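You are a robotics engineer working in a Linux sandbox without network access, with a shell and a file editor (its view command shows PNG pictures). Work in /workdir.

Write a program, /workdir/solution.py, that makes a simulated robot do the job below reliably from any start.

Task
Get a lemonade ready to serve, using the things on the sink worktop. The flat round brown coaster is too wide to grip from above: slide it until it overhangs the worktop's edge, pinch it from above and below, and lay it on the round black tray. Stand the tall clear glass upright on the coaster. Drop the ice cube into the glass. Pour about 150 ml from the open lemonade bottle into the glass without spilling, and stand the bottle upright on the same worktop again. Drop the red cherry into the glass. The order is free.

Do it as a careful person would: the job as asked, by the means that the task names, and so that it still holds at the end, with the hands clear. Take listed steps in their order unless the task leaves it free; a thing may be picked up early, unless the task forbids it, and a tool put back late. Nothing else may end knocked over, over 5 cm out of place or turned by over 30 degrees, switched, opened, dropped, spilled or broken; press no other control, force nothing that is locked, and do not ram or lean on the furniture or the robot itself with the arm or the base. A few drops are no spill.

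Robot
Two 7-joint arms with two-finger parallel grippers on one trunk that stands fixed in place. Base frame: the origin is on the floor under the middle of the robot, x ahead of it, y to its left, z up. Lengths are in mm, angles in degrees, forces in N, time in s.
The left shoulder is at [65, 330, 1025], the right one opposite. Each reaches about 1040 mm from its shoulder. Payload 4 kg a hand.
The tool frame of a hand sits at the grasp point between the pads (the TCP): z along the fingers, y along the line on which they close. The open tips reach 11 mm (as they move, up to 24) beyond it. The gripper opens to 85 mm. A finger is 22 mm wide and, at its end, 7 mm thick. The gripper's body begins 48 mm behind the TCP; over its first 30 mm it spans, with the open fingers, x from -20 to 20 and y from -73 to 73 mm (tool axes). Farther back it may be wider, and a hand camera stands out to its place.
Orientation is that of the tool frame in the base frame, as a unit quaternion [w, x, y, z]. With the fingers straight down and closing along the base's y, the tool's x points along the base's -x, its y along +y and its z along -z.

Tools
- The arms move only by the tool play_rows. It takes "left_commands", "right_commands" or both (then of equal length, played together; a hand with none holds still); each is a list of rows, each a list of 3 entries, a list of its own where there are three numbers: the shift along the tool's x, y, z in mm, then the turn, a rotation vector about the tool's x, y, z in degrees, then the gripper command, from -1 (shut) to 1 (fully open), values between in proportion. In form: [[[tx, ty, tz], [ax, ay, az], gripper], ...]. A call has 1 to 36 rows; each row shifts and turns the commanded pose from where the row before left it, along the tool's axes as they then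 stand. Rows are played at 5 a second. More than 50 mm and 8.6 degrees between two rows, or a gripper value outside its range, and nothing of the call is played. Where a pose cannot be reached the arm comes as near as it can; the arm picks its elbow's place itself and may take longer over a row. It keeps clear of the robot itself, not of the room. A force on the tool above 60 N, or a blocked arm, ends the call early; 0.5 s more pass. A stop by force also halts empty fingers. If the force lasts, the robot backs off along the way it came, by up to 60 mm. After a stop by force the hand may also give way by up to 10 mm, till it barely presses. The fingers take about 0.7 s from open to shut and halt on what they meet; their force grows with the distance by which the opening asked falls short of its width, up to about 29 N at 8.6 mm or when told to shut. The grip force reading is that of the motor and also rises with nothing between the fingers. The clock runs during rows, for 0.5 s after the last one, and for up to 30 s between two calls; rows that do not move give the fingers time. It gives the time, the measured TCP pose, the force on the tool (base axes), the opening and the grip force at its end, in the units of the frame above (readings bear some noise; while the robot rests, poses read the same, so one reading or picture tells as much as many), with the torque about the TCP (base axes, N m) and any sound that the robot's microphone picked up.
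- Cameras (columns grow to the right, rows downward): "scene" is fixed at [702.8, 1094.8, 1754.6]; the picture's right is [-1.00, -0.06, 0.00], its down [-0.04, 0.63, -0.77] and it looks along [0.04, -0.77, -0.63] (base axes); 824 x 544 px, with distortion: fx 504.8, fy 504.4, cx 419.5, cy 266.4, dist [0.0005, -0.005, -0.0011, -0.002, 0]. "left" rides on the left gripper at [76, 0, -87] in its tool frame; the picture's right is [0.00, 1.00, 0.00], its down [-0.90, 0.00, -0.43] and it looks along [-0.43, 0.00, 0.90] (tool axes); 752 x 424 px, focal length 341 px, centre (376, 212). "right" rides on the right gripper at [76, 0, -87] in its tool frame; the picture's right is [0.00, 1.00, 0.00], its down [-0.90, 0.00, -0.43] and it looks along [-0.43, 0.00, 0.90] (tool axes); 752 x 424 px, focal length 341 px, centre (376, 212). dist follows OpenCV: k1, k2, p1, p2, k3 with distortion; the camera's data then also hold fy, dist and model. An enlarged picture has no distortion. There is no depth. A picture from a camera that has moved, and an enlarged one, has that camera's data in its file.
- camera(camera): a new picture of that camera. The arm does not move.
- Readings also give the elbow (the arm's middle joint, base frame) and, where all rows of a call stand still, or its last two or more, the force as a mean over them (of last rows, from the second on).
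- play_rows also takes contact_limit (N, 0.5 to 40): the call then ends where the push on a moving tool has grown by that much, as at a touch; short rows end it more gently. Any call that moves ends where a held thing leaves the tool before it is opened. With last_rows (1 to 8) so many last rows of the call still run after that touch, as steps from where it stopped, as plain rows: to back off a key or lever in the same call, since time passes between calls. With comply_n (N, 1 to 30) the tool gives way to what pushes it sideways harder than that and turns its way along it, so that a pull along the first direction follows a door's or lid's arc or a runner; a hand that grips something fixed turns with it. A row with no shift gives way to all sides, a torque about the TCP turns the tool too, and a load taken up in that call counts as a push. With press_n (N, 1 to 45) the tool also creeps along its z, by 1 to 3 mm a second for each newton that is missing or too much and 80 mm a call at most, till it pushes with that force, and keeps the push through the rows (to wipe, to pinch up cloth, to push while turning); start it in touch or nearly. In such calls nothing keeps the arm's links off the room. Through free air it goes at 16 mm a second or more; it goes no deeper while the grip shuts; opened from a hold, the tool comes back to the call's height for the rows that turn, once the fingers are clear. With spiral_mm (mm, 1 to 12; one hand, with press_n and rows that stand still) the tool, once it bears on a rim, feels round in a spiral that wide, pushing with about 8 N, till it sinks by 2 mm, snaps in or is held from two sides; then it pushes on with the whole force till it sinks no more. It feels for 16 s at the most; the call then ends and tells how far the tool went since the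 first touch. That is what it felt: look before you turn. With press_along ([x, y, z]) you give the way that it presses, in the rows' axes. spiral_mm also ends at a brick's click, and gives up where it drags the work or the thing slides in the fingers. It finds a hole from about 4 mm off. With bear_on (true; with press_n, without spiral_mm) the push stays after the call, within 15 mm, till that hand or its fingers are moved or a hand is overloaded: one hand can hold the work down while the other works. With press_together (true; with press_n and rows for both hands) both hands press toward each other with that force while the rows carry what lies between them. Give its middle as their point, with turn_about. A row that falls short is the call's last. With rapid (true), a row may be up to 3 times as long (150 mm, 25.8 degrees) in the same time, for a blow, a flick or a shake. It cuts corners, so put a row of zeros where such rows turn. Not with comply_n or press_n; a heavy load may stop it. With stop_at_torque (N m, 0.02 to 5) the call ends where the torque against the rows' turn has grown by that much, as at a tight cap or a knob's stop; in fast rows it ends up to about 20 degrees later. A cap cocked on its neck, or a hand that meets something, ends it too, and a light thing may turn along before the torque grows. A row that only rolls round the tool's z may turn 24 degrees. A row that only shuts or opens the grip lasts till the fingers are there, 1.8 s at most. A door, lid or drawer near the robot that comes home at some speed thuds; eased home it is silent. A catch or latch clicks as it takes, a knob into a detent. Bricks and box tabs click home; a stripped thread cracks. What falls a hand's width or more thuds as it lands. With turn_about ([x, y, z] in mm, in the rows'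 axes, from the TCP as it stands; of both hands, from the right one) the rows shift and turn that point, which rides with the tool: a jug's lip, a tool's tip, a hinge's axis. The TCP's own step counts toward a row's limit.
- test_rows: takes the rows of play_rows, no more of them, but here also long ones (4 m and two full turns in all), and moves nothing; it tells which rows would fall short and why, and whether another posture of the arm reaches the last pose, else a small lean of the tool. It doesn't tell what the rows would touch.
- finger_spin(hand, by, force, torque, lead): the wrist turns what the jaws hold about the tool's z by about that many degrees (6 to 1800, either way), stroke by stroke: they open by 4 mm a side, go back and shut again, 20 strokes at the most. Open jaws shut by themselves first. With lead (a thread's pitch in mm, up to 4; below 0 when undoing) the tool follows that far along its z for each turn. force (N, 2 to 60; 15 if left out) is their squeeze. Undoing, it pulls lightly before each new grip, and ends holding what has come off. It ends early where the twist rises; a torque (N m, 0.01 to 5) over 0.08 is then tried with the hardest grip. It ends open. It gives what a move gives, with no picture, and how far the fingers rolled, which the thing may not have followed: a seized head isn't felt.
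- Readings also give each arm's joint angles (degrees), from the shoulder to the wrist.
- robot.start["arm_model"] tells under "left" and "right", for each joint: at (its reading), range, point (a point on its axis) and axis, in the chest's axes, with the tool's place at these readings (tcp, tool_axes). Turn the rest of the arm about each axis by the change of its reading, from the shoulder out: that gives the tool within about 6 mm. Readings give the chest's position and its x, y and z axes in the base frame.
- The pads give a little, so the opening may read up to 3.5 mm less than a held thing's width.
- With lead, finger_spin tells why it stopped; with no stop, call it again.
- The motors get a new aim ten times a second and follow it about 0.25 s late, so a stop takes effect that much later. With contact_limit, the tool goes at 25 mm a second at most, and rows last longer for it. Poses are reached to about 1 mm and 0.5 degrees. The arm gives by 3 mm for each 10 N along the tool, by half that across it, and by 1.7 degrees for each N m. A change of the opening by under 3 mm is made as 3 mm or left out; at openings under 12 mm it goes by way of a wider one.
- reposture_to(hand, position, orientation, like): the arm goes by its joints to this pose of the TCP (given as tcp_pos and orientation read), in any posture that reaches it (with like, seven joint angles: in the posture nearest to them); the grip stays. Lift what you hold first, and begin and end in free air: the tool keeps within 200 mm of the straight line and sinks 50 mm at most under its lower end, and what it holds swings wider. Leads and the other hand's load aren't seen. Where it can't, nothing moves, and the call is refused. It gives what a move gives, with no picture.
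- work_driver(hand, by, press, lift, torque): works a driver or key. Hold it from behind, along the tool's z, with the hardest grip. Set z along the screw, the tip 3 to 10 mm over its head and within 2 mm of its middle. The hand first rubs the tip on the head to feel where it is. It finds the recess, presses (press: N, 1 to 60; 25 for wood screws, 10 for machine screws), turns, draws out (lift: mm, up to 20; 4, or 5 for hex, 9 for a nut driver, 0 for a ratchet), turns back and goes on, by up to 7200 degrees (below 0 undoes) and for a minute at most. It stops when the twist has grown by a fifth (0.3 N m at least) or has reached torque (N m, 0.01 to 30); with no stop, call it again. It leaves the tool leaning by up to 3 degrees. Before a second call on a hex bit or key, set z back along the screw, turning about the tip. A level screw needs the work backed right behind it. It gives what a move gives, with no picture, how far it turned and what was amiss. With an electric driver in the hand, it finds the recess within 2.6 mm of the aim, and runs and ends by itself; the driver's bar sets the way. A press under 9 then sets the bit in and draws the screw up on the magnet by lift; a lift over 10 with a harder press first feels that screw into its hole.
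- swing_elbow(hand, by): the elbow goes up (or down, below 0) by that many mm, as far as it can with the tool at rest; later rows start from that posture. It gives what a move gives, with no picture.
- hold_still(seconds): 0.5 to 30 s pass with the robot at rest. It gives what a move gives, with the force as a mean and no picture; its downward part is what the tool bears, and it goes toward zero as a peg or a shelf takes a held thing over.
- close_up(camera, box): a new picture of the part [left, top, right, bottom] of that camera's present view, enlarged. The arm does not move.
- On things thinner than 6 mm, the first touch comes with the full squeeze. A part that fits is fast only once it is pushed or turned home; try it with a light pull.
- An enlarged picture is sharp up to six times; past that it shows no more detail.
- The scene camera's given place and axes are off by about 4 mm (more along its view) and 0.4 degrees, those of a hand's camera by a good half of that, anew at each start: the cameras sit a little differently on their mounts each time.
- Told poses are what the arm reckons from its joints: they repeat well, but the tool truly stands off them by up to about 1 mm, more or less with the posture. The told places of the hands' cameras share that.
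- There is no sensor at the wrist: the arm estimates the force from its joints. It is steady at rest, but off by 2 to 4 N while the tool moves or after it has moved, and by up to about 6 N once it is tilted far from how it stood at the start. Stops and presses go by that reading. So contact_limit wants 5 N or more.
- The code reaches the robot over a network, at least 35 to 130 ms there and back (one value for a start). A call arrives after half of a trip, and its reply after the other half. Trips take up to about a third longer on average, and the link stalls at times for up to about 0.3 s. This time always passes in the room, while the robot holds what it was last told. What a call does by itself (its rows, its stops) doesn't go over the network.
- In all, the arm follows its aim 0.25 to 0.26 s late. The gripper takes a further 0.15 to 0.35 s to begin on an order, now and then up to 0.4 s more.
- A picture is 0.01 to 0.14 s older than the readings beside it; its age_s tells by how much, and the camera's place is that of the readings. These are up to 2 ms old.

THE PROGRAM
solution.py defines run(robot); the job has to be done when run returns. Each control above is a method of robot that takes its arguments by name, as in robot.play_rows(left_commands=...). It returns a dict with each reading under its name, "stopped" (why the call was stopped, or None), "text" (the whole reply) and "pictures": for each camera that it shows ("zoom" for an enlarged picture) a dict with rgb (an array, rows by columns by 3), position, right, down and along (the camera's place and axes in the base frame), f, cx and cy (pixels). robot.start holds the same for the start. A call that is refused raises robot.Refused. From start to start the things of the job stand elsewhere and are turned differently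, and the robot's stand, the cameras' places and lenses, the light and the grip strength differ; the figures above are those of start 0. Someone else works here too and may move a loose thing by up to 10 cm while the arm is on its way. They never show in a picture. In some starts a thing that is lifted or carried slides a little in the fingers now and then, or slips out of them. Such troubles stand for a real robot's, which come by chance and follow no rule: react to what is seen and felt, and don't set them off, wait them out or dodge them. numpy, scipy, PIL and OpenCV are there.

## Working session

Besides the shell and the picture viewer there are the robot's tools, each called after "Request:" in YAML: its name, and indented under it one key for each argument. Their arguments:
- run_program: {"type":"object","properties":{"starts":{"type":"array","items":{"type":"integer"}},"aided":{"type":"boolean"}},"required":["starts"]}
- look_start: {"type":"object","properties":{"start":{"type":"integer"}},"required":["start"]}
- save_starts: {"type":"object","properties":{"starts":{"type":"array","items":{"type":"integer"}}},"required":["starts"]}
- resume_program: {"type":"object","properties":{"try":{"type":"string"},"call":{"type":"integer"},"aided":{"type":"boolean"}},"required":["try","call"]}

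Start 0 reads:
clock: 0.0
left_tcp_pos: [373.7, 335.1, 1129.0]
left_orientation: [-0.001, 0.001, 1.0, 0.0]
left_wrist_force: [0.0, 0.0, 0.0]
left_torque: [0.0, 0.0, 0.0]
left_gripper_width: 85.1
left_finger_force: 0.1
left_joint angles: [93.5, 9.1, 109.0, 93.0, -8.6, 90.1, -164.2]
left_elbow: [68.8, 255.9, 1438.9]
right_tcp_pos: [252.6, -619.7, 1271.0]
right_orientation: [0.0, 0.0, 1.0, 0.0]
right_wrist_force: [0.0, 0.0, 0.0]
right_torque: [0.0, 0.0, 0.0]
right_gripper_width: 85.1
right_finger_force: 0.0
right_joint angles: [-45.0, 8.9, 15.6, 54.8, -2.6, 116.6, -120.8]
right_elbow: [102.9, -381.2, 1440.1]
chest position: [0.0, -0.1, 1024.8]
chest axes: [[1.0, -0.0004, 0.0], [0.0004, 1.0, 0.0], [0.0, 0.0, 1.0]]
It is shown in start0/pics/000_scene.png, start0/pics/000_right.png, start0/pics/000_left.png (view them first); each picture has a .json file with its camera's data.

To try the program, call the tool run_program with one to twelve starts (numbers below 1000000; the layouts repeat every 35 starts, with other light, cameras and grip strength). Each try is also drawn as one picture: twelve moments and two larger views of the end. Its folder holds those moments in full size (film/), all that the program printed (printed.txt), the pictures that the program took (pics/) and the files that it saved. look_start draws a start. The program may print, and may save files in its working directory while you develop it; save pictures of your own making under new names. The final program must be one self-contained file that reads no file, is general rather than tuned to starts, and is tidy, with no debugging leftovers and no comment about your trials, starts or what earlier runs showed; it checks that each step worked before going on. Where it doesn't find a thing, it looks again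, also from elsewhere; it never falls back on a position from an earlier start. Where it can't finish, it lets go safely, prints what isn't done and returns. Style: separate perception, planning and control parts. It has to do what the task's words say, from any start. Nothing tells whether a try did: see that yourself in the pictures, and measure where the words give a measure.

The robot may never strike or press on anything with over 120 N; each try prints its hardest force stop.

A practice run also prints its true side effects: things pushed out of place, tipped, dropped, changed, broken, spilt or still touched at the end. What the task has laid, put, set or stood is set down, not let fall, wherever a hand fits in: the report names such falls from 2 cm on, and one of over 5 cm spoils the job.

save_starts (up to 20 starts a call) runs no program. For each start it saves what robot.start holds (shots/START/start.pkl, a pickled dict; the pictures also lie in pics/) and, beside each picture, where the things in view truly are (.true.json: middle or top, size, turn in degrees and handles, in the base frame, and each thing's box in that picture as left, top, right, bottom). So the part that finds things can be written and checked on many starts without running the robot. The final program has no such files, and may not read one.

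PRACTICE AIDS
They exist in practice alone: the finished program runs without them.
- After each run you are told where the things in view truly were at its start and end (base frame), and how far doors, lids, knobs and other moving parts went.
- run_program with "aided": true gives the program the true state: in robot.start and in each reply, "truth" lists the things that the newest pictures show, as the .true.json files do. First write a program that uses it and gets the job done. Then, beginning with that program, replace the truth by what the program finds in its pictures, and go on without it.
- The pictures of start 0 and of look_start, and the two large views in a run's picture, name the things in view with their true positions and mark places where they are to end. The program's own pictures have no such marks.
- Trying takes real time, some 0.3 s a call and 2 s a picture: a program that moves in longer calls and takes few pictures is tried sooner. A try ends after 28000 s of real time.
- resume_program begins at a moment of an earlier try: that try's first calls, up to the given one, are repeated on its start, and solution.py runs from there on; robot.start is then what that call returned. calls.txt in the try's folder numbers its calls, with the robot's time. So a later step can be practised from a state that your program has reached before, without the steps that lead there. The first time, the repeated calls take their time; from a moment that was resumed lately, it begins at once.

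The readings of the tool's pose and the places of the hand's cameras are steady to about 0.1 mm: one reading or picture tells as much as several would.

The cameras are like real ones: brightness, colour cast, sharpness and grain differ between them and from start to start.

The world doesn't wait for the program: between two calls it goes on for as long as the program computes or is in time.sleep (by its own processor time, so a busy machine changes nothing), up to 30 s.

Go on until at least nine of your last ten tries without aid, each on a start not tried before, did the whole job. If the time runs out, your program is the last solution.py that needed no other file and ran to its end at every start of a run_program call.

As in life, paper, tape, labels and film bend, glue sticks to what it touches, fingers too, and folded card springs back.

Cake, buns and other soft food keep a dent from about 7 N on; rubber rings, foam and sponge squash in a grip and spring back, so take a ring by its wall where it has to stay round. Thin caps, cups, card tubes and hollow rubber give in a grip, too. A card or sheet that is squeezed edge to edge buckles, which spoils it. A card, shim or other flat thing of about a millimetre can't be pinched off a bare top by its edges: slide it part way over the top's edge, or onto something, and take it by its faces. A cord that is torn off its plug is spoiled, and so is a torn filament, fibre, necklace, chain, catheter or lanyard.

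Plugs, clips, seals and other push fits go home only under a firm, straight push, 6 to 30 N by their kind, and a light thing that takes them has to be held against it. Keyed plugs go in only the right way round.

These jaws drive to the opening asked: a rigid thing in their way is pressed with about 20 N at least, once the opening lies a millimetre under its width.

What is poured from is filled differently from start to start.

```bash
cd /workdir; ls -laR . | head -50; cat start0/pics/*.json; nproc; free -g; python3 -c "import cv2, scipy, numpy; print(cv2.__version__, scipy.__version__, numpy.__version__)"; python3 --version; pip list 2>/dev/null
```

```text
.:
total 16
drwxr-xr-x  4 agent agent 4096 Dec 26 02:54 .
drwxr-xr-x 22 root  root  4096 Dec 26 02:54 ..
drwxr-xr-x  2 agent agent 4096 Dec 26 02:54 pics
drwxr-xr-x  3 agent agent 4096 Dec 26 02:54 start0

./pics:
total 8
drwxr-xr-x 2 agent agent 4096 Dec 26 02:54 .
drwxr-xr-x 4 agent agent 4096 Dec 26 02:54 ..

./start0:
total 12
drwxr-xr-x 3 agent agent 4096 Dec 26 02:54 .
drwxr-xr-x 4 agent agent 4096 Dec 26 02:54 ..
drwxr-xr-x 2 agent agent 4096 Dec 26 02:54 pics

./start0/pics:
total 1240
drwxr-xr-x 2 agent agent   4096 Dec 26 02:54 .
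drwxr-xr-x 3 agent agent   4096 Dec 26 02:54 ..
-rw-r--r-- 1 agent agent    194 Jan  1  1970 000_left.json
-rw-r--r-- 1 agent agent 367228 Jan  1  1970 000_left.png
-rw-r--r-- 1 agent agent    193 Jan  1  1970 000_right.json
-rw-r--r-- 1 agent agent 353449 Jan  1  1970 000_right.png
-rw-r--r-- 1 agent agent    272 Jan  1  1970 000_scene.json
-rw-r--r-- 1 agent agent 523321 Jan  1  1970 000_scene.png
{"position": [297.7, 334.7, 1215.6], "right": [0.0015, 1.0, -0.001], "down": [0.9036, -0.0009, 0.4283], "along": [0.4283, -0.0016, -0.9036], "f": 341.1, "cx": 376.0, "cy": 212.0, "age_s": 0.036}{"position": [177.5, -619.1, 1358.9], "right": [0.0008, 1.0, -0.0016], "down": [0.9035, -0.0, 0.4287], "along": [0.4287, -0.0018, -0.9035], "f": 341.1, "cx": 376.0, "cy": 212.0, "age_s": 0.036}{"position": [702.8, 1094.8, 1754.6], "right": [-0.9983, -0.058, 0.0], "down": [-0.0368, 0.633, -0.7733], "along": [0.0449, -0.772, -0.634], "f": 504.8, "cx": 419.5, "cy": 266.4, "fy": 504.4, "dist": [0.0005, -0.005, -0.0011, -0.002, 0], "model": "radial", "age_s": 0.039}2
               total        used        free      shared  buff/cache   available
Mem:               3           0           3           0           0           3
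Swap:              0           0           0
4.12.0 1.16.1 2.3.5
Python 3.13.15
```

View /workdir/start0/pics/000_scene.png

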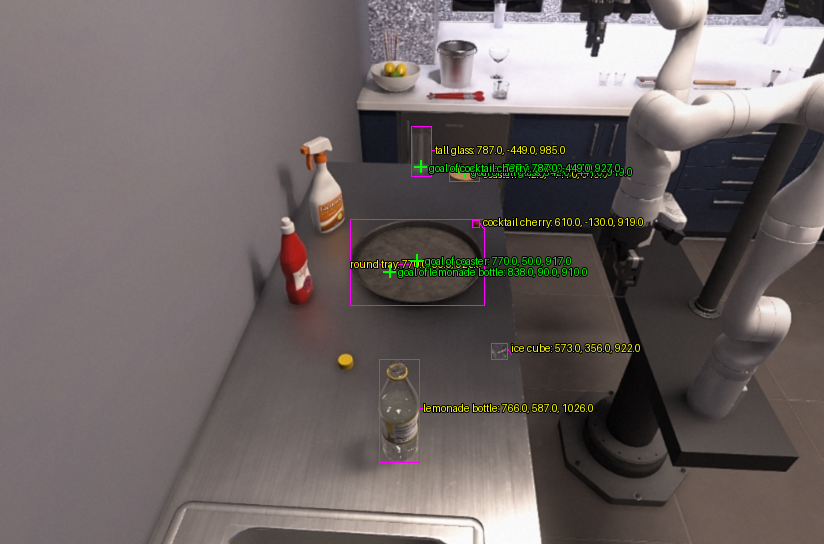

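View /workdir/start0/pics/000_right.png

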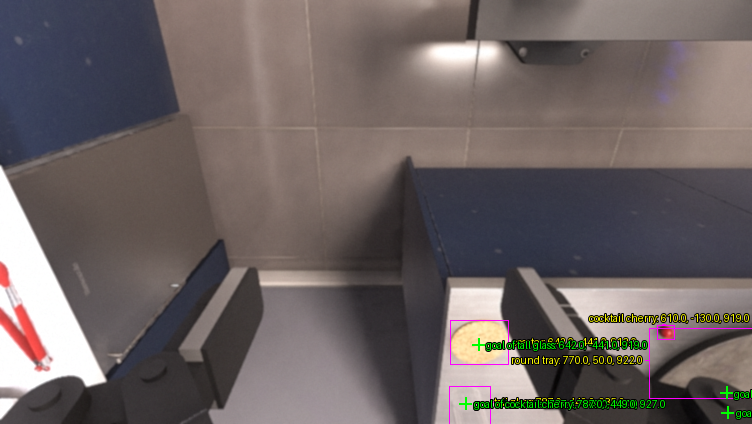

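View /workdir/start0/pics/000_left.png

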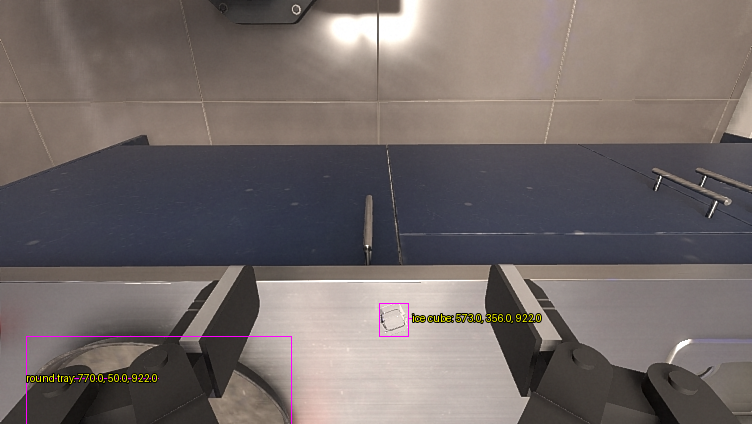

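Request:
save_starts:
  starts: [0,1,2,3,4,5,6,7,8,9,10,11,12,13,14,15,16,17,18,19]

```text
shots/0: start.pkl, pics/000_scene.true.json, pics/000_right.true.json, pics/000_left.true.json
shots/1: start.pkl, pics/000_scene.true.json, pics/000_right.true.json, pics/000_left.true.json
shots/2: start.pkl, pics/000_scene.true.json, pics/000_right.true.json, pics/000_left.true.json
shots/3: start.pkl, pics/000_scene.true.json, pics/000_right.true.json, pics/000_left.true.json
shots/4: start.pkl, pics/000_scene.true.json, pics/000_right.true.json, pics/000_left.true.json
shots/5: start.pkl, pics/000_scene.true.json, pics/000_right.true.json, pics/000_left.true.json
shots/6: start.pkl, pics/000_scene.true.json, pics/000_right.true.json, pics/000_left.true.json
shots/7: start.pkl, pics/000_scene.true.json, pics/000_right.true.json, pics/000_left.true.json
shots/8: start.pkl, pics/000_scene.true.json, pics/000_right.true.json, pics/000_left.true.json
shots/9: start.pkl, pics/000_scene.true.json, pics/000_right.true.json, pics/000_left.true.json
shots/10: start.pkl, pics/000_scene.true.json, pics/000_right.true.json, pics/000_left.true.json
shots/11: start.pkl, pics/000_scene.true.json, pics/000_right.true.json, pics/000_left.true.json
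shots/12: start.pkl, pics/000_scene.true.json, pics/000_right.true.json, pics/000_left.true.json
shots/13: start.pkl, pics/000_scene.true.json, pics/000_right.true.json, pics/000_left.true.json
shots/14: start.pkl, pics/000_scene.true.json, pics/000_right.true.json, pics/000_left.true.json
shots/15: start.pkl, pics/000_scene.true.json, pics/000_right.true.json, pics/000_left.true.json
shots/16: start.pkl, pics/000_scene.true.json, pics/000_right.true.json, pics/000_left.true.json
shots/17: start.pkl, pics/000_scene.true.json, pics/000_right.true.json, pics/000_left.true.json
shots/18: start.pkl, pics/000_scene.true.json, pics/000_right.true.json, pics/000_left.true.json
shots/19: start.pkl, pics/000_scene.true.json, pics/000_right.true.json, pics/000_left.true.json
```

```bash
cd /workdir; ls -la shots/0 shots/0/pics; cat shots/0/pics/*.true.json; python3 -c "
import pickle
d=pickle.load(open('shots/0/start.pkl','rb'))
for k,v in d.items():
    if k=='pictures':
        for c,p in v.items():
            print(c,{kk:(vv if kk!='rgb' else vv.shape) for kk,vv in p.items()})
    else: print(k,':',v)
"
```

```text
shots/0:
total 3200
drwxr-xr-x  3 agent agent    4096 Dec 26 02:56 .
drwxr-xr-x 22 agent agent    4096 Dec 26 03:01 ..
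drwxr-xr-x  2 agent agent    4096 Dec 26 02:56 pics
-rw-r--r--  1 agent agent 3262646 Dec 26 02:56 start.pkl

shots/0/pics:
total 1292
drwxr-xr-x 2 agent agent   4096 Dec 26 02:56 .
drwxr-xr-x 3 agent agent   4096 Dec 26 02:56 ..
-rw-r--r-- 1 agent agent    194 Jan  1  1970 000_left.json
-rw-r--r-- 1 agent agent 384905 Jan  1  1970 000_left.png
-rw-r--r-- 1 agent agent   1044 Jan  1  1970 000_left.true.json
-rw-r--r-- 1 agent agent    193 Jan  1  1970 000_right.json
-rw-r--r-- 1 agent agent 365342 Jan  1  1970 000_right.png
-rw-r--r-- 1 agent agent   1103 Jan  1  1970 000_right.true.json
-rw-r--r-- 1 agent agent    272 Jan  1  1970 000_scene.json
-rw-r--r-- 1 agent agent 535110 Jan  1  1970 000_scene.png
-rw-r--r-- 1 agent agent   1161 Jan  1  1970 000_scene.true.json
{"time_s": 0.0, "things": [{"name": "coaster", "centre": [642.0, -441.0, 913.0], "size": [100.0, 100.0, 6.0], "yaw": 153.0, "tilt": 0, "foot_top_z": [910.0, 916.0]}, {"name": "round tray", "centre": [770.0, 50.0, 922.0], "size": [350.0, 350.0, 24.0], "yaw": 180.0, "tilt": 0, "foot_top_z": [910.0, 934.0], "box": [26, 336, 291, 424]}, {"name": "tall glass", "centre": [787.0, -449.0, 985.0], "size": [64.0, 62.0, 150.0], "yaw": 128.0, "tilt": 0, "foot_top_z": [910.0, 1060.0]}, {"name": "ice cube", "centre": [573.0, 356.0, 922.0], "size": [26.0, 26.0, 24.0], "yaw": 114.0, "tilt": 0, "foot_top_z": [910.0, 934.0], "box": [379, 303, 408, 336]}, {"name": "lemonade bottle", "centre": [766.0, 587.0, 1026.0], "size": [66.0, 66.0, 233.0], "yaw": -25.0, "tilt": 0, "foot_top_z": [910.0, 1143.0]}, {"name": "right sink unit worktop", "top": [838.0, 90.0, 910.0], "size": [1173.0, 596.0], "yaw": -90.0}, {"name": "cocktail cherry", "centre": [610.0, -130.0, 919.0], "size": [21.0, 20.0, 19.0], "yaw": 180.0, "tilt": 0, "foot_top_z":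 [910.0, 929.0]}]}{"time_s": 0.0, "things": [{"name": "coaster", "centre": [642.0, -441.0, 913.0], "size": [100.0, 100.0, 6.0], "yaw": 153.0, "tilt": 0, "foot_top_z": [910.0, 916.0], "box": [450, 320, 508, 364]}, {"name": "round tray", "centre": [770.0, 50.0, 922.0], "size": [350.0, 350.0, 24.0], "yaw": 180.0, "tilt": 0, "foot_top_z": [910.0, 934.0], "box": [649, 328, 752, 398]}, {"name": "tall glass", "centre": [787.0, -449.0, 985.0], "size": [64.0, 62.0, 150.0], "yaw": 128.0, "tilt": 0, "foot_top_z": [910.0, 1060.0], "box": [449, 386, 490, 424]}, {"name": "ice cube", "centre": [573.0, 356.0, 922.0], "size": [26.0, 26.0, 24.0], "yaw": 114.0, "tilt": 0, "foot_top_z": [910.0, 934.0]}, {"name": "lemonade bottle", "centre": [766.0, 587.0, 1026.0], "size": [66.0, 66.0, 233.0], "yaw": -25.0, "tilt": 0, "foot_top_z": [910.0, 1143.0]}, {"name": "right sink unit worktop", "top": [838.0, 90.0, 910.0], "size": [1173.0, 596.0], "yaw": -90.0}, {"name": "cocktail cherry", "centre": [610.0, -130.0, 919.0], "size": [21.0, 20.0, 19.0], "yaw": 180.0, "tilt": 0, "foot_top_z": [910.0, 929.0], "box": [657, 325, 674, 339]}]}{"time_s": 0.0, "things": [{"name": "coaster", "centre": [642.0, -441.0, 913.0], "size": [100.0, 100.0, 6.0], "yaw": 153.0, "tilt": 0, "foot_top_z": [910.0, 916.0], "box": [449, 165, 479, 181]}, {"name": "round tray", "centre": [770.0, 50.0, 922.0], "size": [350.0, 350.0, 24.0], "yaw": 180.0, "tilt": 0, "foot_top_z": [910.0, 934.0], "box": [350, 219, 484, 305]}, {"name": "tall glass", "centre": [787.0, -449.0, 985.0], "size": [64.0, 62.0, 150.0], "yaw": 128.0, "tilt": 0, "foot_top_z": [910.0, 1060.0], "box": [411, 126, 431, 176]}, {"name": "ice cube", "centre": [573.0, 356.0, 922.0], "size": [26.0, 26.0, 24.0], "yaw": 114.0, "tilt": 0, "foot_top_z": [910.0, 934.0], "box":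 [491, 343, 507, 359]}, {"name": "lemonade bottle", "centre": [766.0, 587.0, 1026.0], "size": [66.0, 66.0, 233.0], "yaw": -25.0, "tilt": 0, "foot_top_z": [910.0, 1143.0], "box": [379, 359, 419, 462]}, {"name": "right sink unit worktop", "top": [838.0, 90.0, 910.0], "size": [1173.0, 596.0], "yaw": -90.0}, {"name": "cocktail cherry", "centre": [610.0, -130.0, 919.0], "size": [21.0, 20.0, 19.0], "yaw": 180.0, "tilt": 0, "foot_top_z": [910.0, 929.0], "box": [472, 220, 479, 227]}]}stopped : None
text : clock: 0.0
left_tcp_pos: [373.7, 335.1, 1129.0]
left_orientation: [-0.001, 0.001, 1.0, 0.0]
left_wrist_force: [0.0, 0.0, 0.0]
left_torque: [0.0, 0.0, 0.0]
left_gripper_width: 85.1
left_finger_force: 0.1
left_joint angles: [93.5, 9.1, 109.0, 93.0, -8.6, 90.1, -164.2]
left_elbow: [68.8, 255.9, 1438.9]
right_tcp_pos: [252.6, -619.7, 1271.0]
right_orientation: [0.0, 0.0, 1.0, 0.0]
right_wrist_force: [0.0, 0.0, 0.0]
right_torque: [0.0, 0.0, 0.0]
right_gripper_width: 85.1
right_finger_force: 0.0
right_joint angles: [-45.0, 8.9, 15.6, 54.8, -2.6, 116.6, -120.8]
right_elbow: [102.9, -381.2, 1440.1]
chest position: [0.0, -0.1, 1024.8]
chest axes: [[1.0, -0.0004, 0.0], [0.0004, 1.0, 0.0], [0.0, 0.0, 1.0]]
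clock : 0.0
left_tcp_pos : [373.7, 335.1, 1129.0]
left_orientation : [-0.001, 0.001, 1.0, 0.0]
left_wrist_force : [0.0, 0.0, 0.0]
left_torque : [0.0, 0.0, 0.0]
left_gripper_width : 85.1
left_finger_force : 0.1
left_joint angles : [93.5, 9.1, 109.0, 93.0, -8.6, 90.1, -164.2]
left_elbow : [68.8, 255.9, 1438.9]
right_tcp_pos : [252.6, -619.7, 1271.0]
right_orientation : [0.0, 0.0, 1.0, 0.0]
right_wrist_force : [0.0, 0.0, 0.0]
right_torque : [0.0, 0.0, 0.0]
right_gripper_width : 85.1
right_finger_force : 0.0
right_joint angles : [-45.0, 8.9, 15.6, 54.8, -2.6, 116.6, -120.8]
right_elbow : [102.9, -381.2, 1440.1]
chest position : [0.0, -0.1, 1024.8]
chest axes : [[1.0, -0.0004, 0.0], [0.0004, 1.0, 0.0], [0.0, 0.0, 1.0]]
scene {'position': array([ 702.8, 1094.8, 1754.6]), 'right': array([-0.9983, -0.058 ,  0.    ]), 'down': array([-0.0368,  0.633 , -0.7733]), 'along': array([ 0.0449, -0.772 , -0.634 ]), 'f': 504.8, 'cx': 419.5, 'cy': 266.4, 'fy': 504.4, 'dist': array([ 0.0005, -0.005 , -0.0011, -0.002 ,  0.    ]), 'model': 'radial', 'age_s': 0.039, 'rgb': (544, 824, 3)}
right {'position': array([ 177.5, -619.1, 1358.9]), 'right': array([ 8.0e-04,  1.0e+00, -1.6e-03]), 'down': array([ 0.9035, -0.    ,  0.4287]), 'along': array([ 0.4287, -0.0018, -0.9035]), 'f': 341.1, 'cx': 376.0, 'cy': 212.0, 'age_s': 0.036, 'rgb': (424, 752, 3)}
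left {'position': array([ 297.7,  334.7, 1215.6]), 'right': array([ 0.0015,  1.    , -0.001 ]), 'down': array([ 9.036e-01, -9.000e-04,  4.283e-01]), 'along': array([ 0.4283, -0.0016, -0.9036]), 'f': 341.1, 'cx': 376.0, 'cy': 212.0, 'age_s': 0.036, 'rgb': (424, 752, 3)}
arm_model : {'left': {'at': [93.51, 9.15, 109.01, 92.96, -8.62, 90.09, -164.24], 'range': [[-175.0, 175.0], [-126.0, 126.0], [-175.0, 175.0], [2.0, 145.0], [-175.0, 175.0], [-117.0, 117.0], [-175.0, 175.0]], 'point': [[60.0, 330.0, -128.4], [65.4, 329.7, 0.0], [69.7, 295.9, 207.7], [69.3, 256.4, 414.5], [271.7, 306.9, 413.6], [373.7, 335.4, 413.7], [373.6, 335.3, 246.3]], 'axis': [[0.0, 0.0, -1.0], [0.9981, -0.0612, 0.0], [-0.0097, -0.1587, 0.9873], [-0.268, 0.9516, 0.1503], [0.9626, 0.271, 0.0007], [-0.271, 0.9626, 0.0005], [-0.0011, 0.0002, -1.0]], 'slides': [False, False, False, False, False, False, False], 'tcp': [373.4, 335.3, 104.2], 'tool_axes': [[-1.0, 0.0006, 0.0011], [0.0006, 1.0, 0.0002], [-0.0011, 0.0002, -1.0]]}, 'right': {'at': [-45.01, 8.91, 15.59, 54.82, -2.62, 116.58, -120.77], 'range': [[-175.0, 175.0], [-126.0, 126.0], [-175.0, 175.0], [2.0, 145.0], [-175.0, 175.0], [-117.0, 117.0], [-175.0, 175.0]], 'point': [[60.0, -330.0, -128.4], [56.2, -333.8, 0.0], [74.7, -361.3, 207.8], [103.3, -381.2, 415.4], [204.2, -538.3, 508.4], [252.8, -619.6, 555.8], [252.9, -619.5, 388.3]], 'axis': [[0.0, 0.0, 1.0], [0.7072, 0.707, 0.0], [-0.1095, 0.1095, -0.9879], [0.8689, 0.4933, -0.0416], [-0.4577, 0.7684, -0.4473], [0.8593, 0.5114, -0.0007], [0.0007, 0.0003, 1.0]], 'slides': [False, False, False, False, False, False, False], 'tcp': [252.8, -619.6, 246.3], 'tool_axes': [[-1.0, 0.0003, 0.0007], [0.0003, 1.0, -0.0003], [-0.0007, -0.0003, -1.0]]}}
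```

Request:
save_starts:
  starts: [20,21,22,23,24,25,26,27,28,29,30,31,32,33,34]

```text
shots/20: start.pkl, pics/000_scene.true.json, pics/000_right.true.json, pics/000_left.true.json
shots/21: start.pkl, pics/000_scene.true.json, pics/000_right.true.json, pics/000_left.true.json
shots/22: start.pkl, pics/000_scene.true.json, pics/000_right.true.json, pics/000_left.true.json
shots/23: start.pkl, pics/000_scene.true.json, pics/000_right.true.json, pics/000_left.true.json
shots/24: start.pkl, pics/000_scene.true.json, pics/000_right.true.json, pics/000_left.true.json
shots/25: start.pkl, pics/000_scene.true.json, pics/000_right.true.json, pics/000_left.true.json
shots/26: start.pkl, pics/000_scene.true.json, pics/000_right.true.json, pics/000_left.true.json
shots/27: start.pkl, pics/000_scene.true.json, pics/000_right.true.json, pics/000_left.true.json
shots/28: start.pkl, pics/000_scene.true.json, pics/000_right.true.json, pics/000_left.true.json
shots/29: start.pkl, pics/000_scene.true.json, pics/000_right.true.json, pics/000_left.true.json
shots/30: start.pkl, pics/000_scene.true.json, pics/000_right.true.json, pics/000_left.true.json
shots/31: start.pkl, pics/000_scene.true.json, pics/000_right.true.json, pics/000_left.true.json
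shots/32: start.pkl, pics/000_scene.true.json, pics/000_right.true.json, pics/000_left.true.json
shots/33: start.pkl, pics/000_scene.true.json, pics/000_right.true.json, pics/000_left.true.json
shots/34: start.pkl, pics/000_scene.true.json, pics/000_right.true.json, pics/000_left.true.json
```

```bash
cd /workdir; mkdir -p dev; cat > dev/summ.py <<'E'
import json,pickle,glob,os
for s in sorted(int(x) for x in os.listdir('shots')):
    t=json.load(open(f'shots/{s}/pics/000_scene.true.json'))['things']
    d=pickle.load(open(f'shots/{s}/start.pkl','rb'))
    print(s, 'L',d['left_tcp_pos'],d['left_orientation'],'R',d['right_tcp_pos'],d['right_orientation'],'cam',d['scene']['position'],d['scene']['rgb'].shape, d['scene']['f'], d['chest position'])
    for o in t:
        print('    ',o['name'],o.get('centre',o.get('top')),o['size'],o['yaw'], '' if 'box' in o else 'NOBOX')
E
python3 dev/summ.py | head -130
```

```text
Traceback (most recent call last):
  File "/workdir/dev/summ.py", line 5, in <module>
    print(s, 'L',d['left_tcp_pos'],d['left_orientation'],'R',d['right_tcp_pos'],d['right_orientation'],'cam',d['scene']['position'],d['scene']['rgb'].shape, d['scene']['f'], d['chest position'])
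                                                                                                             ~^^^^^^^^^
KeyError: 'scene'
```

```bash
cd /workdir; cat > dev/summ.py <<'E'
import json,pickle,glob,os
for s in sorted(int(x) for x in os.listdir('shots')):
    t=json.load(open(f'shots/{s}/pics/000_scene.true.json'))['things']
    d=pickle.load(open(f'shots/{s}/start.pkl','rb'))
    p=d['pictures']['scene']
    o={x['name']:x for x in t}
    f=lambda n: (' '.join('%4d'%v for v in o[n]['centre'][:2])+('' if 'box' in o[n] else '!')) if n in o else '   ---   '
    w=[x for x in t if 'top' in x]
    print('%2d'%s,'co',f('coaster'),'tr',f('round tray'),'gl',f('tall glass'),'ice',f('ice cube'),'bo',f('lemonade bottle'),'ch',f('cocktail cherry'),[(x['name'][:5],x['top'],x['size'],x['yaw']) for x in w])
print()
for s in sorted(int(x) for x in os.listdir('shots')):
    t=json.load(open(f'shots/{s}/pics/000_scene.true.json'))['things']
    d=pickle.load(open(f'shots/{s}/start.pkl','rb'))
    p=d['pictures']['scene']
    print(s,[round(v) for v in d['left_tcp_pos']],[round(v) for v in d['right_tcp_pos']],p['position'].round(),p['along'].round(2),p['f'],p['rgb'].shape[:2],d['chest position'][2], len(t))
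import collections
c=collections.defaultdict(set)
for s in range(35):
    for x in json.load(open(f'shots/{s}/pics/000_scene.true.json'))['things']: c[x['name']].add(tuple(x['size']))
print(c)
E
python3 dev/summ.py
```

```text
 0 co  642 -441 tr  770   50 gl  787 -449 ice  573  356 bo  766  587 ch  610 -130 [('right', [838.0, 90.0, 910.0], [1173.0, 596.0], -90.0)]
 1 co  641 -342 tr  720   50 gl  588 -205 ice  573  474 bo  678  361 ch  560 -130 [('right', [788.0, 90.0, 910.0], [1173.0, 596.0], -90.0)]
 2 co  724 -350 tr  820   50 gl  865 -358 ice  612  431 bo  921  491 ch  660 -130 [('right', [888.0, 90.0, 910.0], [1173.0, 596.0], -90.0)]
 3 co  534 -479 tr  720  -50 gl  802 -306 ice  642  280 bo  792  380 ch  560 -230 [('right', [788.0, -10.0, 910.0], [1173.0, 596.0], -90.0)]
 4 co  182 -715 tr  544 -474 gl  445 -911 ice  427 -283 bo  908 -185 ch  304 -488 [('right', [621.0, -493.0, 910.0], [1173.0, 596.0], -135.0)]
 5 co  624 -229 tr  720   50 gl  810 -311 ice  782  284 bo  518  434 ch  560 -130 [('right', [788.0, 91.0, 910.0], [1173.0, 596.0], -90.0)]
 6 co  633   45 tr  720  350 gl  954 -102 ice  557  577 bo  656  792 ch  560  170 [('right', [788.0, 391.0, 910.0], [1173.0, 596.0], -90.0)]
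 7 co  695 -215 tr  820   50 gl  702 -343 ice  727  362 bo  613  283 ch  660 -130 [('right', [888.0, 90.0, 910.0], [1173.0, 596.0], -90.0)]
 8 co  647 -214 tr  720   50 gl  959 -305 ice  805  387 bo  582  434 ch  560 -130 [('right', [788.0, 90.0, 910.0], [1173.0, 596.0], -90.0)]
 9 co  644 -297 tr  770   50 gl  802 -349 ice  608  486 bo  818  325 ch  610 -130 [('right', [838.0, 90.0, 910.0], [1173.0, 596.0], -90.0)]
10 co  632 -512 tr  720    0 gl  734 -484 ice  731  302 bo  857  482 ch  560 -180 [('right', [788.0, 41.0, 910.0], [1173.0, 596.0], -90.0)]
11 co  799 -464 tr  820    0 gl  865 -249 ice  739  350 bo  661  484 ch  660 -180 [('right', [888.0, 40.0, 910.0], [1173.0, 596.0], -90.0)]
12 co  530 -494 tr  720  -50 gl  810 -497 ice  600  199 bo  709  437 ch  560 -230 [('right', [788.0, -10.0, 910.0], [1173.0, 596.0], -90.0)]
13 co  544 -241 tr  720  150 gl  969 -220 ice  629  459 bo  692  570 ch  560  -30 [('right', [788.0, 190.0, 910.0], [1173.0, 596.0], -90.0)]
14 co  793 -313 tr  770  150 gl  960 -212 ice  691  471 bo  614  581 ch  610  -30 [('right', [838.0, 190.0, 910.0], [1173.0, 596.0], -90.0)]
15 co  711 -321 tr  720    0 gl  841 -427 ice  594  306 bo  521  373 ch  560 -180 [('right', [788.0, 40.0, 910.0], [1173.0, 596.0], -90.0)]
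16 co  604 -322 tr  720   50 gl  924 -375 ice  636  322 bo  710  528 ch  560 -130 [('right', [788.0, 90.0, 910.0], [1173.0, 596.0], -90.0)]
17 co  656 -515 tr  720  -50 gl  526 -492 ice  557  229 bo  774  249 ch  560 -230 [('right', [788.0, -10.0, 910.0], [1173.0, 596.0], -90.0)]
18 co  752 -371 tr  720  100 gl  875 -271 ice  577  501 bo  803  352 ch  560  -80 [('right', [788.0, 140.0, 910.0], [1173.0, 596.0], -90.0)]
19 co  693 -416 tr  770   50 gl  726 -202 ice  702  481 bo  843  520 ch  610 -130 [('right', [838.0, 90.0, 910.0], [1173.0, 596.0], -90.0)]
20 co  633 -107 tr  720  250 gl  930 -127 ice  524  512 bo  704  706 ch  560   70 [('right', [788.0, 290.0, 910.0], [1173.0, 596.0], -90.0)]
21 co  621 -270 tr  720   50 gl  806 -328 ice  569  324 bo  719  519 ch  560 -130 [('right', [788.0, 90.0, 910.0], [1173.0, 596.0], -90.0)]
22 co  635 -520 tr  820  -50 gl  885 -288 ice  655  263 bo  944  216 ch  660 -230 [('right', [888.0, -10.0, 910.0], [1173.0, 596.0], -90.0)]
23 co  780 -370 tr  720    0 gl  968 -298 ice  765  324 bo  661  454 ch  560 -180 [('right', [788.0, 40.0, 910.0], [1173.0, 596.0], -90.0)]
24 co  758 -129 tr  720  150 gl  771 -313 ice  759  362 bo  870  386 ch  560  -30 [('right', [788.0, 190.0, 910.0], [1173.0, 596.0], -90.0)]
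25 co  668 -340 tr  770  100 gl  887 -266 ice  563  315 bo  738  487 ch  610  -80 [('right', [838.0, 140.0, 910.0], [1173.0, 596.0], -90.0)]
26 co  407 -810 tr  580 -509 gl  355 -950 ice  607 -235 bo  800 -316 ch  339 -523 [('right', [657.0, -528.0, 910.0], [1173.0, 596.0], -135.0)]
27 co  717 -257 tr  720  150 gl  764 -136 ice  781  419 bo  619  602 ch  560  -30 [('right', [788.0, 190.0, 910.0], [1173.0, 596.0], -90.0)]
28 co  660 -407 tr  770    0 gl  732 -284 ice  761  373 bo  613  320 ch  610 -180 [('right', [838.0, 40.0, 910.0], [1173.0, 596.0], -90.0)]
29 co  635 -285 tr  720  100 gl  855 -259 ice  686  351 bo  535  403 ch  560  -80 [('right', [788.0, 140.0, 910.0], [1173.0, 596.0], -90.0)]
30 co  794 -289 tr  720    0 gl  628 -425 ice  539  231 bo  699  344 ch  560 -180 [('right', [788.0, 40.0, 910.0], [1173.0, 596.0], -90.0)]
31 co  558 -341 tr  720   50 gl  921 -336 ice  764  382 bo  746  490 ch  560 -130 [('right', [788.0, 90.0, 910.0], [1173.0, 596.0], -90.0)]
32 co  620 -307 tr  720   50 gl  636 -449 ice  522  352 bo  807  551 ch  560 -130 [('right', [788.0, 90.0, 910.0], [1173.0, 596.0], -90.0)]
33 co  629 -438 tr  720   50 gl  845 -256 ice  775  283 bo  588  537 ch  560 -130 [('right', [788.0, 90.0, 910.0], [1173.0, 596.0], -90.0)]
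34 co  785 -131 tr  720  150 gl  816 -265 ice  551  387 bo  561  470 ch  560  -30 [('right', [788.0, 190.0, 910.0], [1173.0, 596.0], -90.0)]

0 [374, 335, 1129] [253, -620, 1271] [ 703. 1095. 1755.] [ 0.04 -0.77 -0.63] 504.8 (544, 824) 1024.8 7
1 [359, 113, 1271] [330, -180, 1271] [ 443. -897. 2229.] [ 0.1   0.57 -0.81] 644.0 (544, 824) 1025.0 7
2 [357, 119, 1271] [337, -168, 1270] [ 285. 1012. 1688.] [ 0.49 -0.68 -0.55] 660.0 (544, 824) 1024.7 7
3 [374, 335, 1129] [287, -244, 1271] [ 839. -885. 2342.] [-0.14  0.52 -0.84] 665.1 (544, 824) 1024.8 7
4 [374, 336, 1129] [269, -373, 1270] [ -227. -1363.  1319.] [ 0.58  0.76 -0.28] 740.0 (544, 824) 1024.8 7
5 [499, 335, 1130] [310, -214, 1271] [  547. -1011.  1517.] [ 0.03  0.86 -0.51] 616.0 (544, 824) 1024.6 8
6 [308, 217, 1271] [373, -336, 1129] [ 930. -438. 2038.] [-0.2   0.57 -0.79] 558.3 (544, 824) 1025.0 7
7 [499, 335, 1130] [334, -173, 1271] [ 739. -641. 2041.] [-0.07  0.48 -0.87] 553.7 (544, 824) 1024.8 7
8 [360, 108, 1271] [328, -185, 1271] [ 222.  829. 1874.] [ 0.47 -0.57 -0.68] 651.4 (544, 824) 1024.9 7
9 [360, 107, 1271] [332, -177, 1271] [ 536. -663. 1984.] [ 0.08  0.53 -0.84] 488.7 (544, 824) 1024.9 7
10 [374, 336, 1130] [290, -239, 1271] [  217. -1039.  1302.] [ 0.4   0.86 -0.31] 704.5 (544, 824) 1024.8 7
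11 [374, 335, 1129] [274, -606, 1271] [  34. -532. 1961.] [ 0.55  0.42 -0.73] 740.0 (544, 824) 1024.6 7
12 [374, 336, 1129] [288, -241, 1271] [  885. -1338.  1829.] [-0.19  0.82 -0.54] 740.0 (544, 824) 1025.1 7
13 [336, 170, 1271] [343, -155, 1271] [ 452. 1067. 1847.] [ 0.34 -0.67 -0.66] 655.5 (544, 824) 1024.8 7
14 [346, 148, 1271] [306, -580, 1272] [ -89. -823. 1399.] [ 0.63  0.7  -0.33] 740.0 (544, 824) 1024.7 7
15 [374, 335, 1129] [289, -240, 1271] [  26.    5. 1508.] [ 0.71  0.04 -0.71] 398.5 (544, 824) 1024.7 7
16 [374, 335, 1129] [324, -192, 1271] [ 790. -939. 1654.] [-0.15  0.8  -0.58] 565.5 (544, 824) 1024.6 7
17 [373, 335, 1129] [287, -359, 1271] [ 803. -830. 1937.] [-0.17  0.59 -0.79] 552.9 (544, 824) 1024.6 7
18 [356, 121, 1271] [284, -599, 1271] [ 892. -715. 2043.] [-0.3   0.52 -0.8 ] 592.7 (544, 824) 1025.0 7
19 [374, 336, 1129] [338, -164, 1271] [ 563.  870. 1964.] [ 0.21 -0.59 -0.78] 602.5 (544, 824) 1024.7 7
20 [312, 210, 1271] [356, -120, 1271] [ 928. -419. 2010.] [-0.24  0.53 -0.81] 559.8 (544, 824) 1024.8 7
21 [374, 335, 1130] [336, -170, 1271] [ 501. 1000. 1812.] [ 0.24 -0.7  -0.67] 618.6 (544, 824) 1024.8 7
22 [499, 336, 1130] [314, -208, 1272] [ 834. -940. 2334.] [-0.09  0.52 -0.85] 709.2 (544, 824) 1024.7 7
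23 [363, 98, 1269] [297, -230, 1271] [ 926. -826. 2332.] [-0.17  0.53 -0.83] 662.7 (544, 824) 1024.9 7
24 [358, 115, 1271] [315, -205, 1271] [ 939. -763. 1739.] [-0.28  0.7  -0.65] 664.2 (544, 824) 1024.9 7
25 [356, 120, 1271] [284, -598, 1271] [ 875. -980. 1775.] [-0.31  0.74 -0.6 ] 616.9 (544, 824) 1024.8 7
26 [374, 336, 1129] [260, -272, 1271] [-444. -905. 1781.] [ 0.67  0.36 -0.65] 596.4 (544, 824) 1024.9 7
27 [351, 137, 1271] [342, -157, 1271] [  693. -1050.  1981.] [-0.05  0.76 -0.65] 682.0 (544, 824) 1024.8 7
28 [373, 335, 1129] [265, -611, 1270] [ 940. -656. 2099.] [-0.31  0.44 -0.84] 560.5 (544, 824) 1024.9 7
29 [358, 118, 1271] [316, -204, 1271] [  595. -1003.  1383.] [-0.    0.93 -0.38] 662.3 (544, 824) 1024.8 7
30 [373, 334, 1129] [314, -207, 1271] [ 613. -748. 1968.] [-0.02  0.56 -0.83] 504.0 (544, 824) 1024.8 7
31 [363, 100, 1270] [301, -226, 1271] [ 314. 1265. 1994.] [ 0.31 -0.73 -0.61] 740.0 (544, 824) 1024.9 7
32 [500, 335, 1130] [321, -196, 1271] [ 521. 1185. 2158.] [ 0.14 -0.67 -0.73] 693.1 (544, 824) 1024.7 8
33 [364, 96, 1269] [318, -200, 1271] [ 237. 1168. 2070.] [ 0.35 -0.65 -0.67] 740.0 (544, 824) 1024.8 7
34 [374, 335, 1129] [338, -165, 1271] [ 975. -551. 1965.] [-0.27  0.55 -0.79] 598.8 (544, 824) 1024.9 7
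defaultdict(<class 'set'>, {'coaster': {(100.0, 100.0, 6.0)}, 'round tray': {(350.0, 350.0, 24.0)}, 'tall glass': {(64.0, 62.0, 150.0)}, 'ice cube': {(26.0, 26.0, 24.0)}, 'lemonade bottle': {(66.0, 66.0, 233.0)}, 'right sink unit worktop': {(1173.0, 596.0)}, 'cocktail cherry': {(21.0, 20.0, 19.0)}, 'lid': {(32.0, 32.0, 16.0)}})
```

```bash
cd /workdir; cat > dev/mont.py <<'E'
import cv2,numpy as np,sys
def mont(files,out,cols=3,scale=0.8):
    ims=[]
    for lab,f in files:
        im=cv2.imread(f) if isinstance(f,str) else f
        im=cv2.resize(im,None,fx=scale,fy=scale,interpolation=cv2.INTER_AREA if scale<1 else cv2.INTER_CUBIC)
        cv2.putText(im,str(lab),(5,22),cv2.FONT_HERSHEY_SIMPLEX,0.7,(0,255,255),2)
        ims.append(im)
    h=max(i.shape[0] for i in ims);w=max(i.shape[1] for i in ims)
    rows=(len(ims)+cols-1)//cols
    M=np.zeros((rows*h,cols*w,3),np.uint8)
    for k,i in enumerate(ims):
        M[(k//cols)*h:(k//cols)*h+i.shape[0],(k%cols)*w:(k%cols)*w+i.shape[1]]=i
    cv2.imwrite(out,M)
if __name__=='__main__':
    for g in range(4):
        mont([(s,f'shots/{s}/pics/000_scene.png') for s in range(g*9,min(35,g*9+9))],f'dev/m{g}.png')
E
python3 dev/mont.py
```

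```text
(no output)
```

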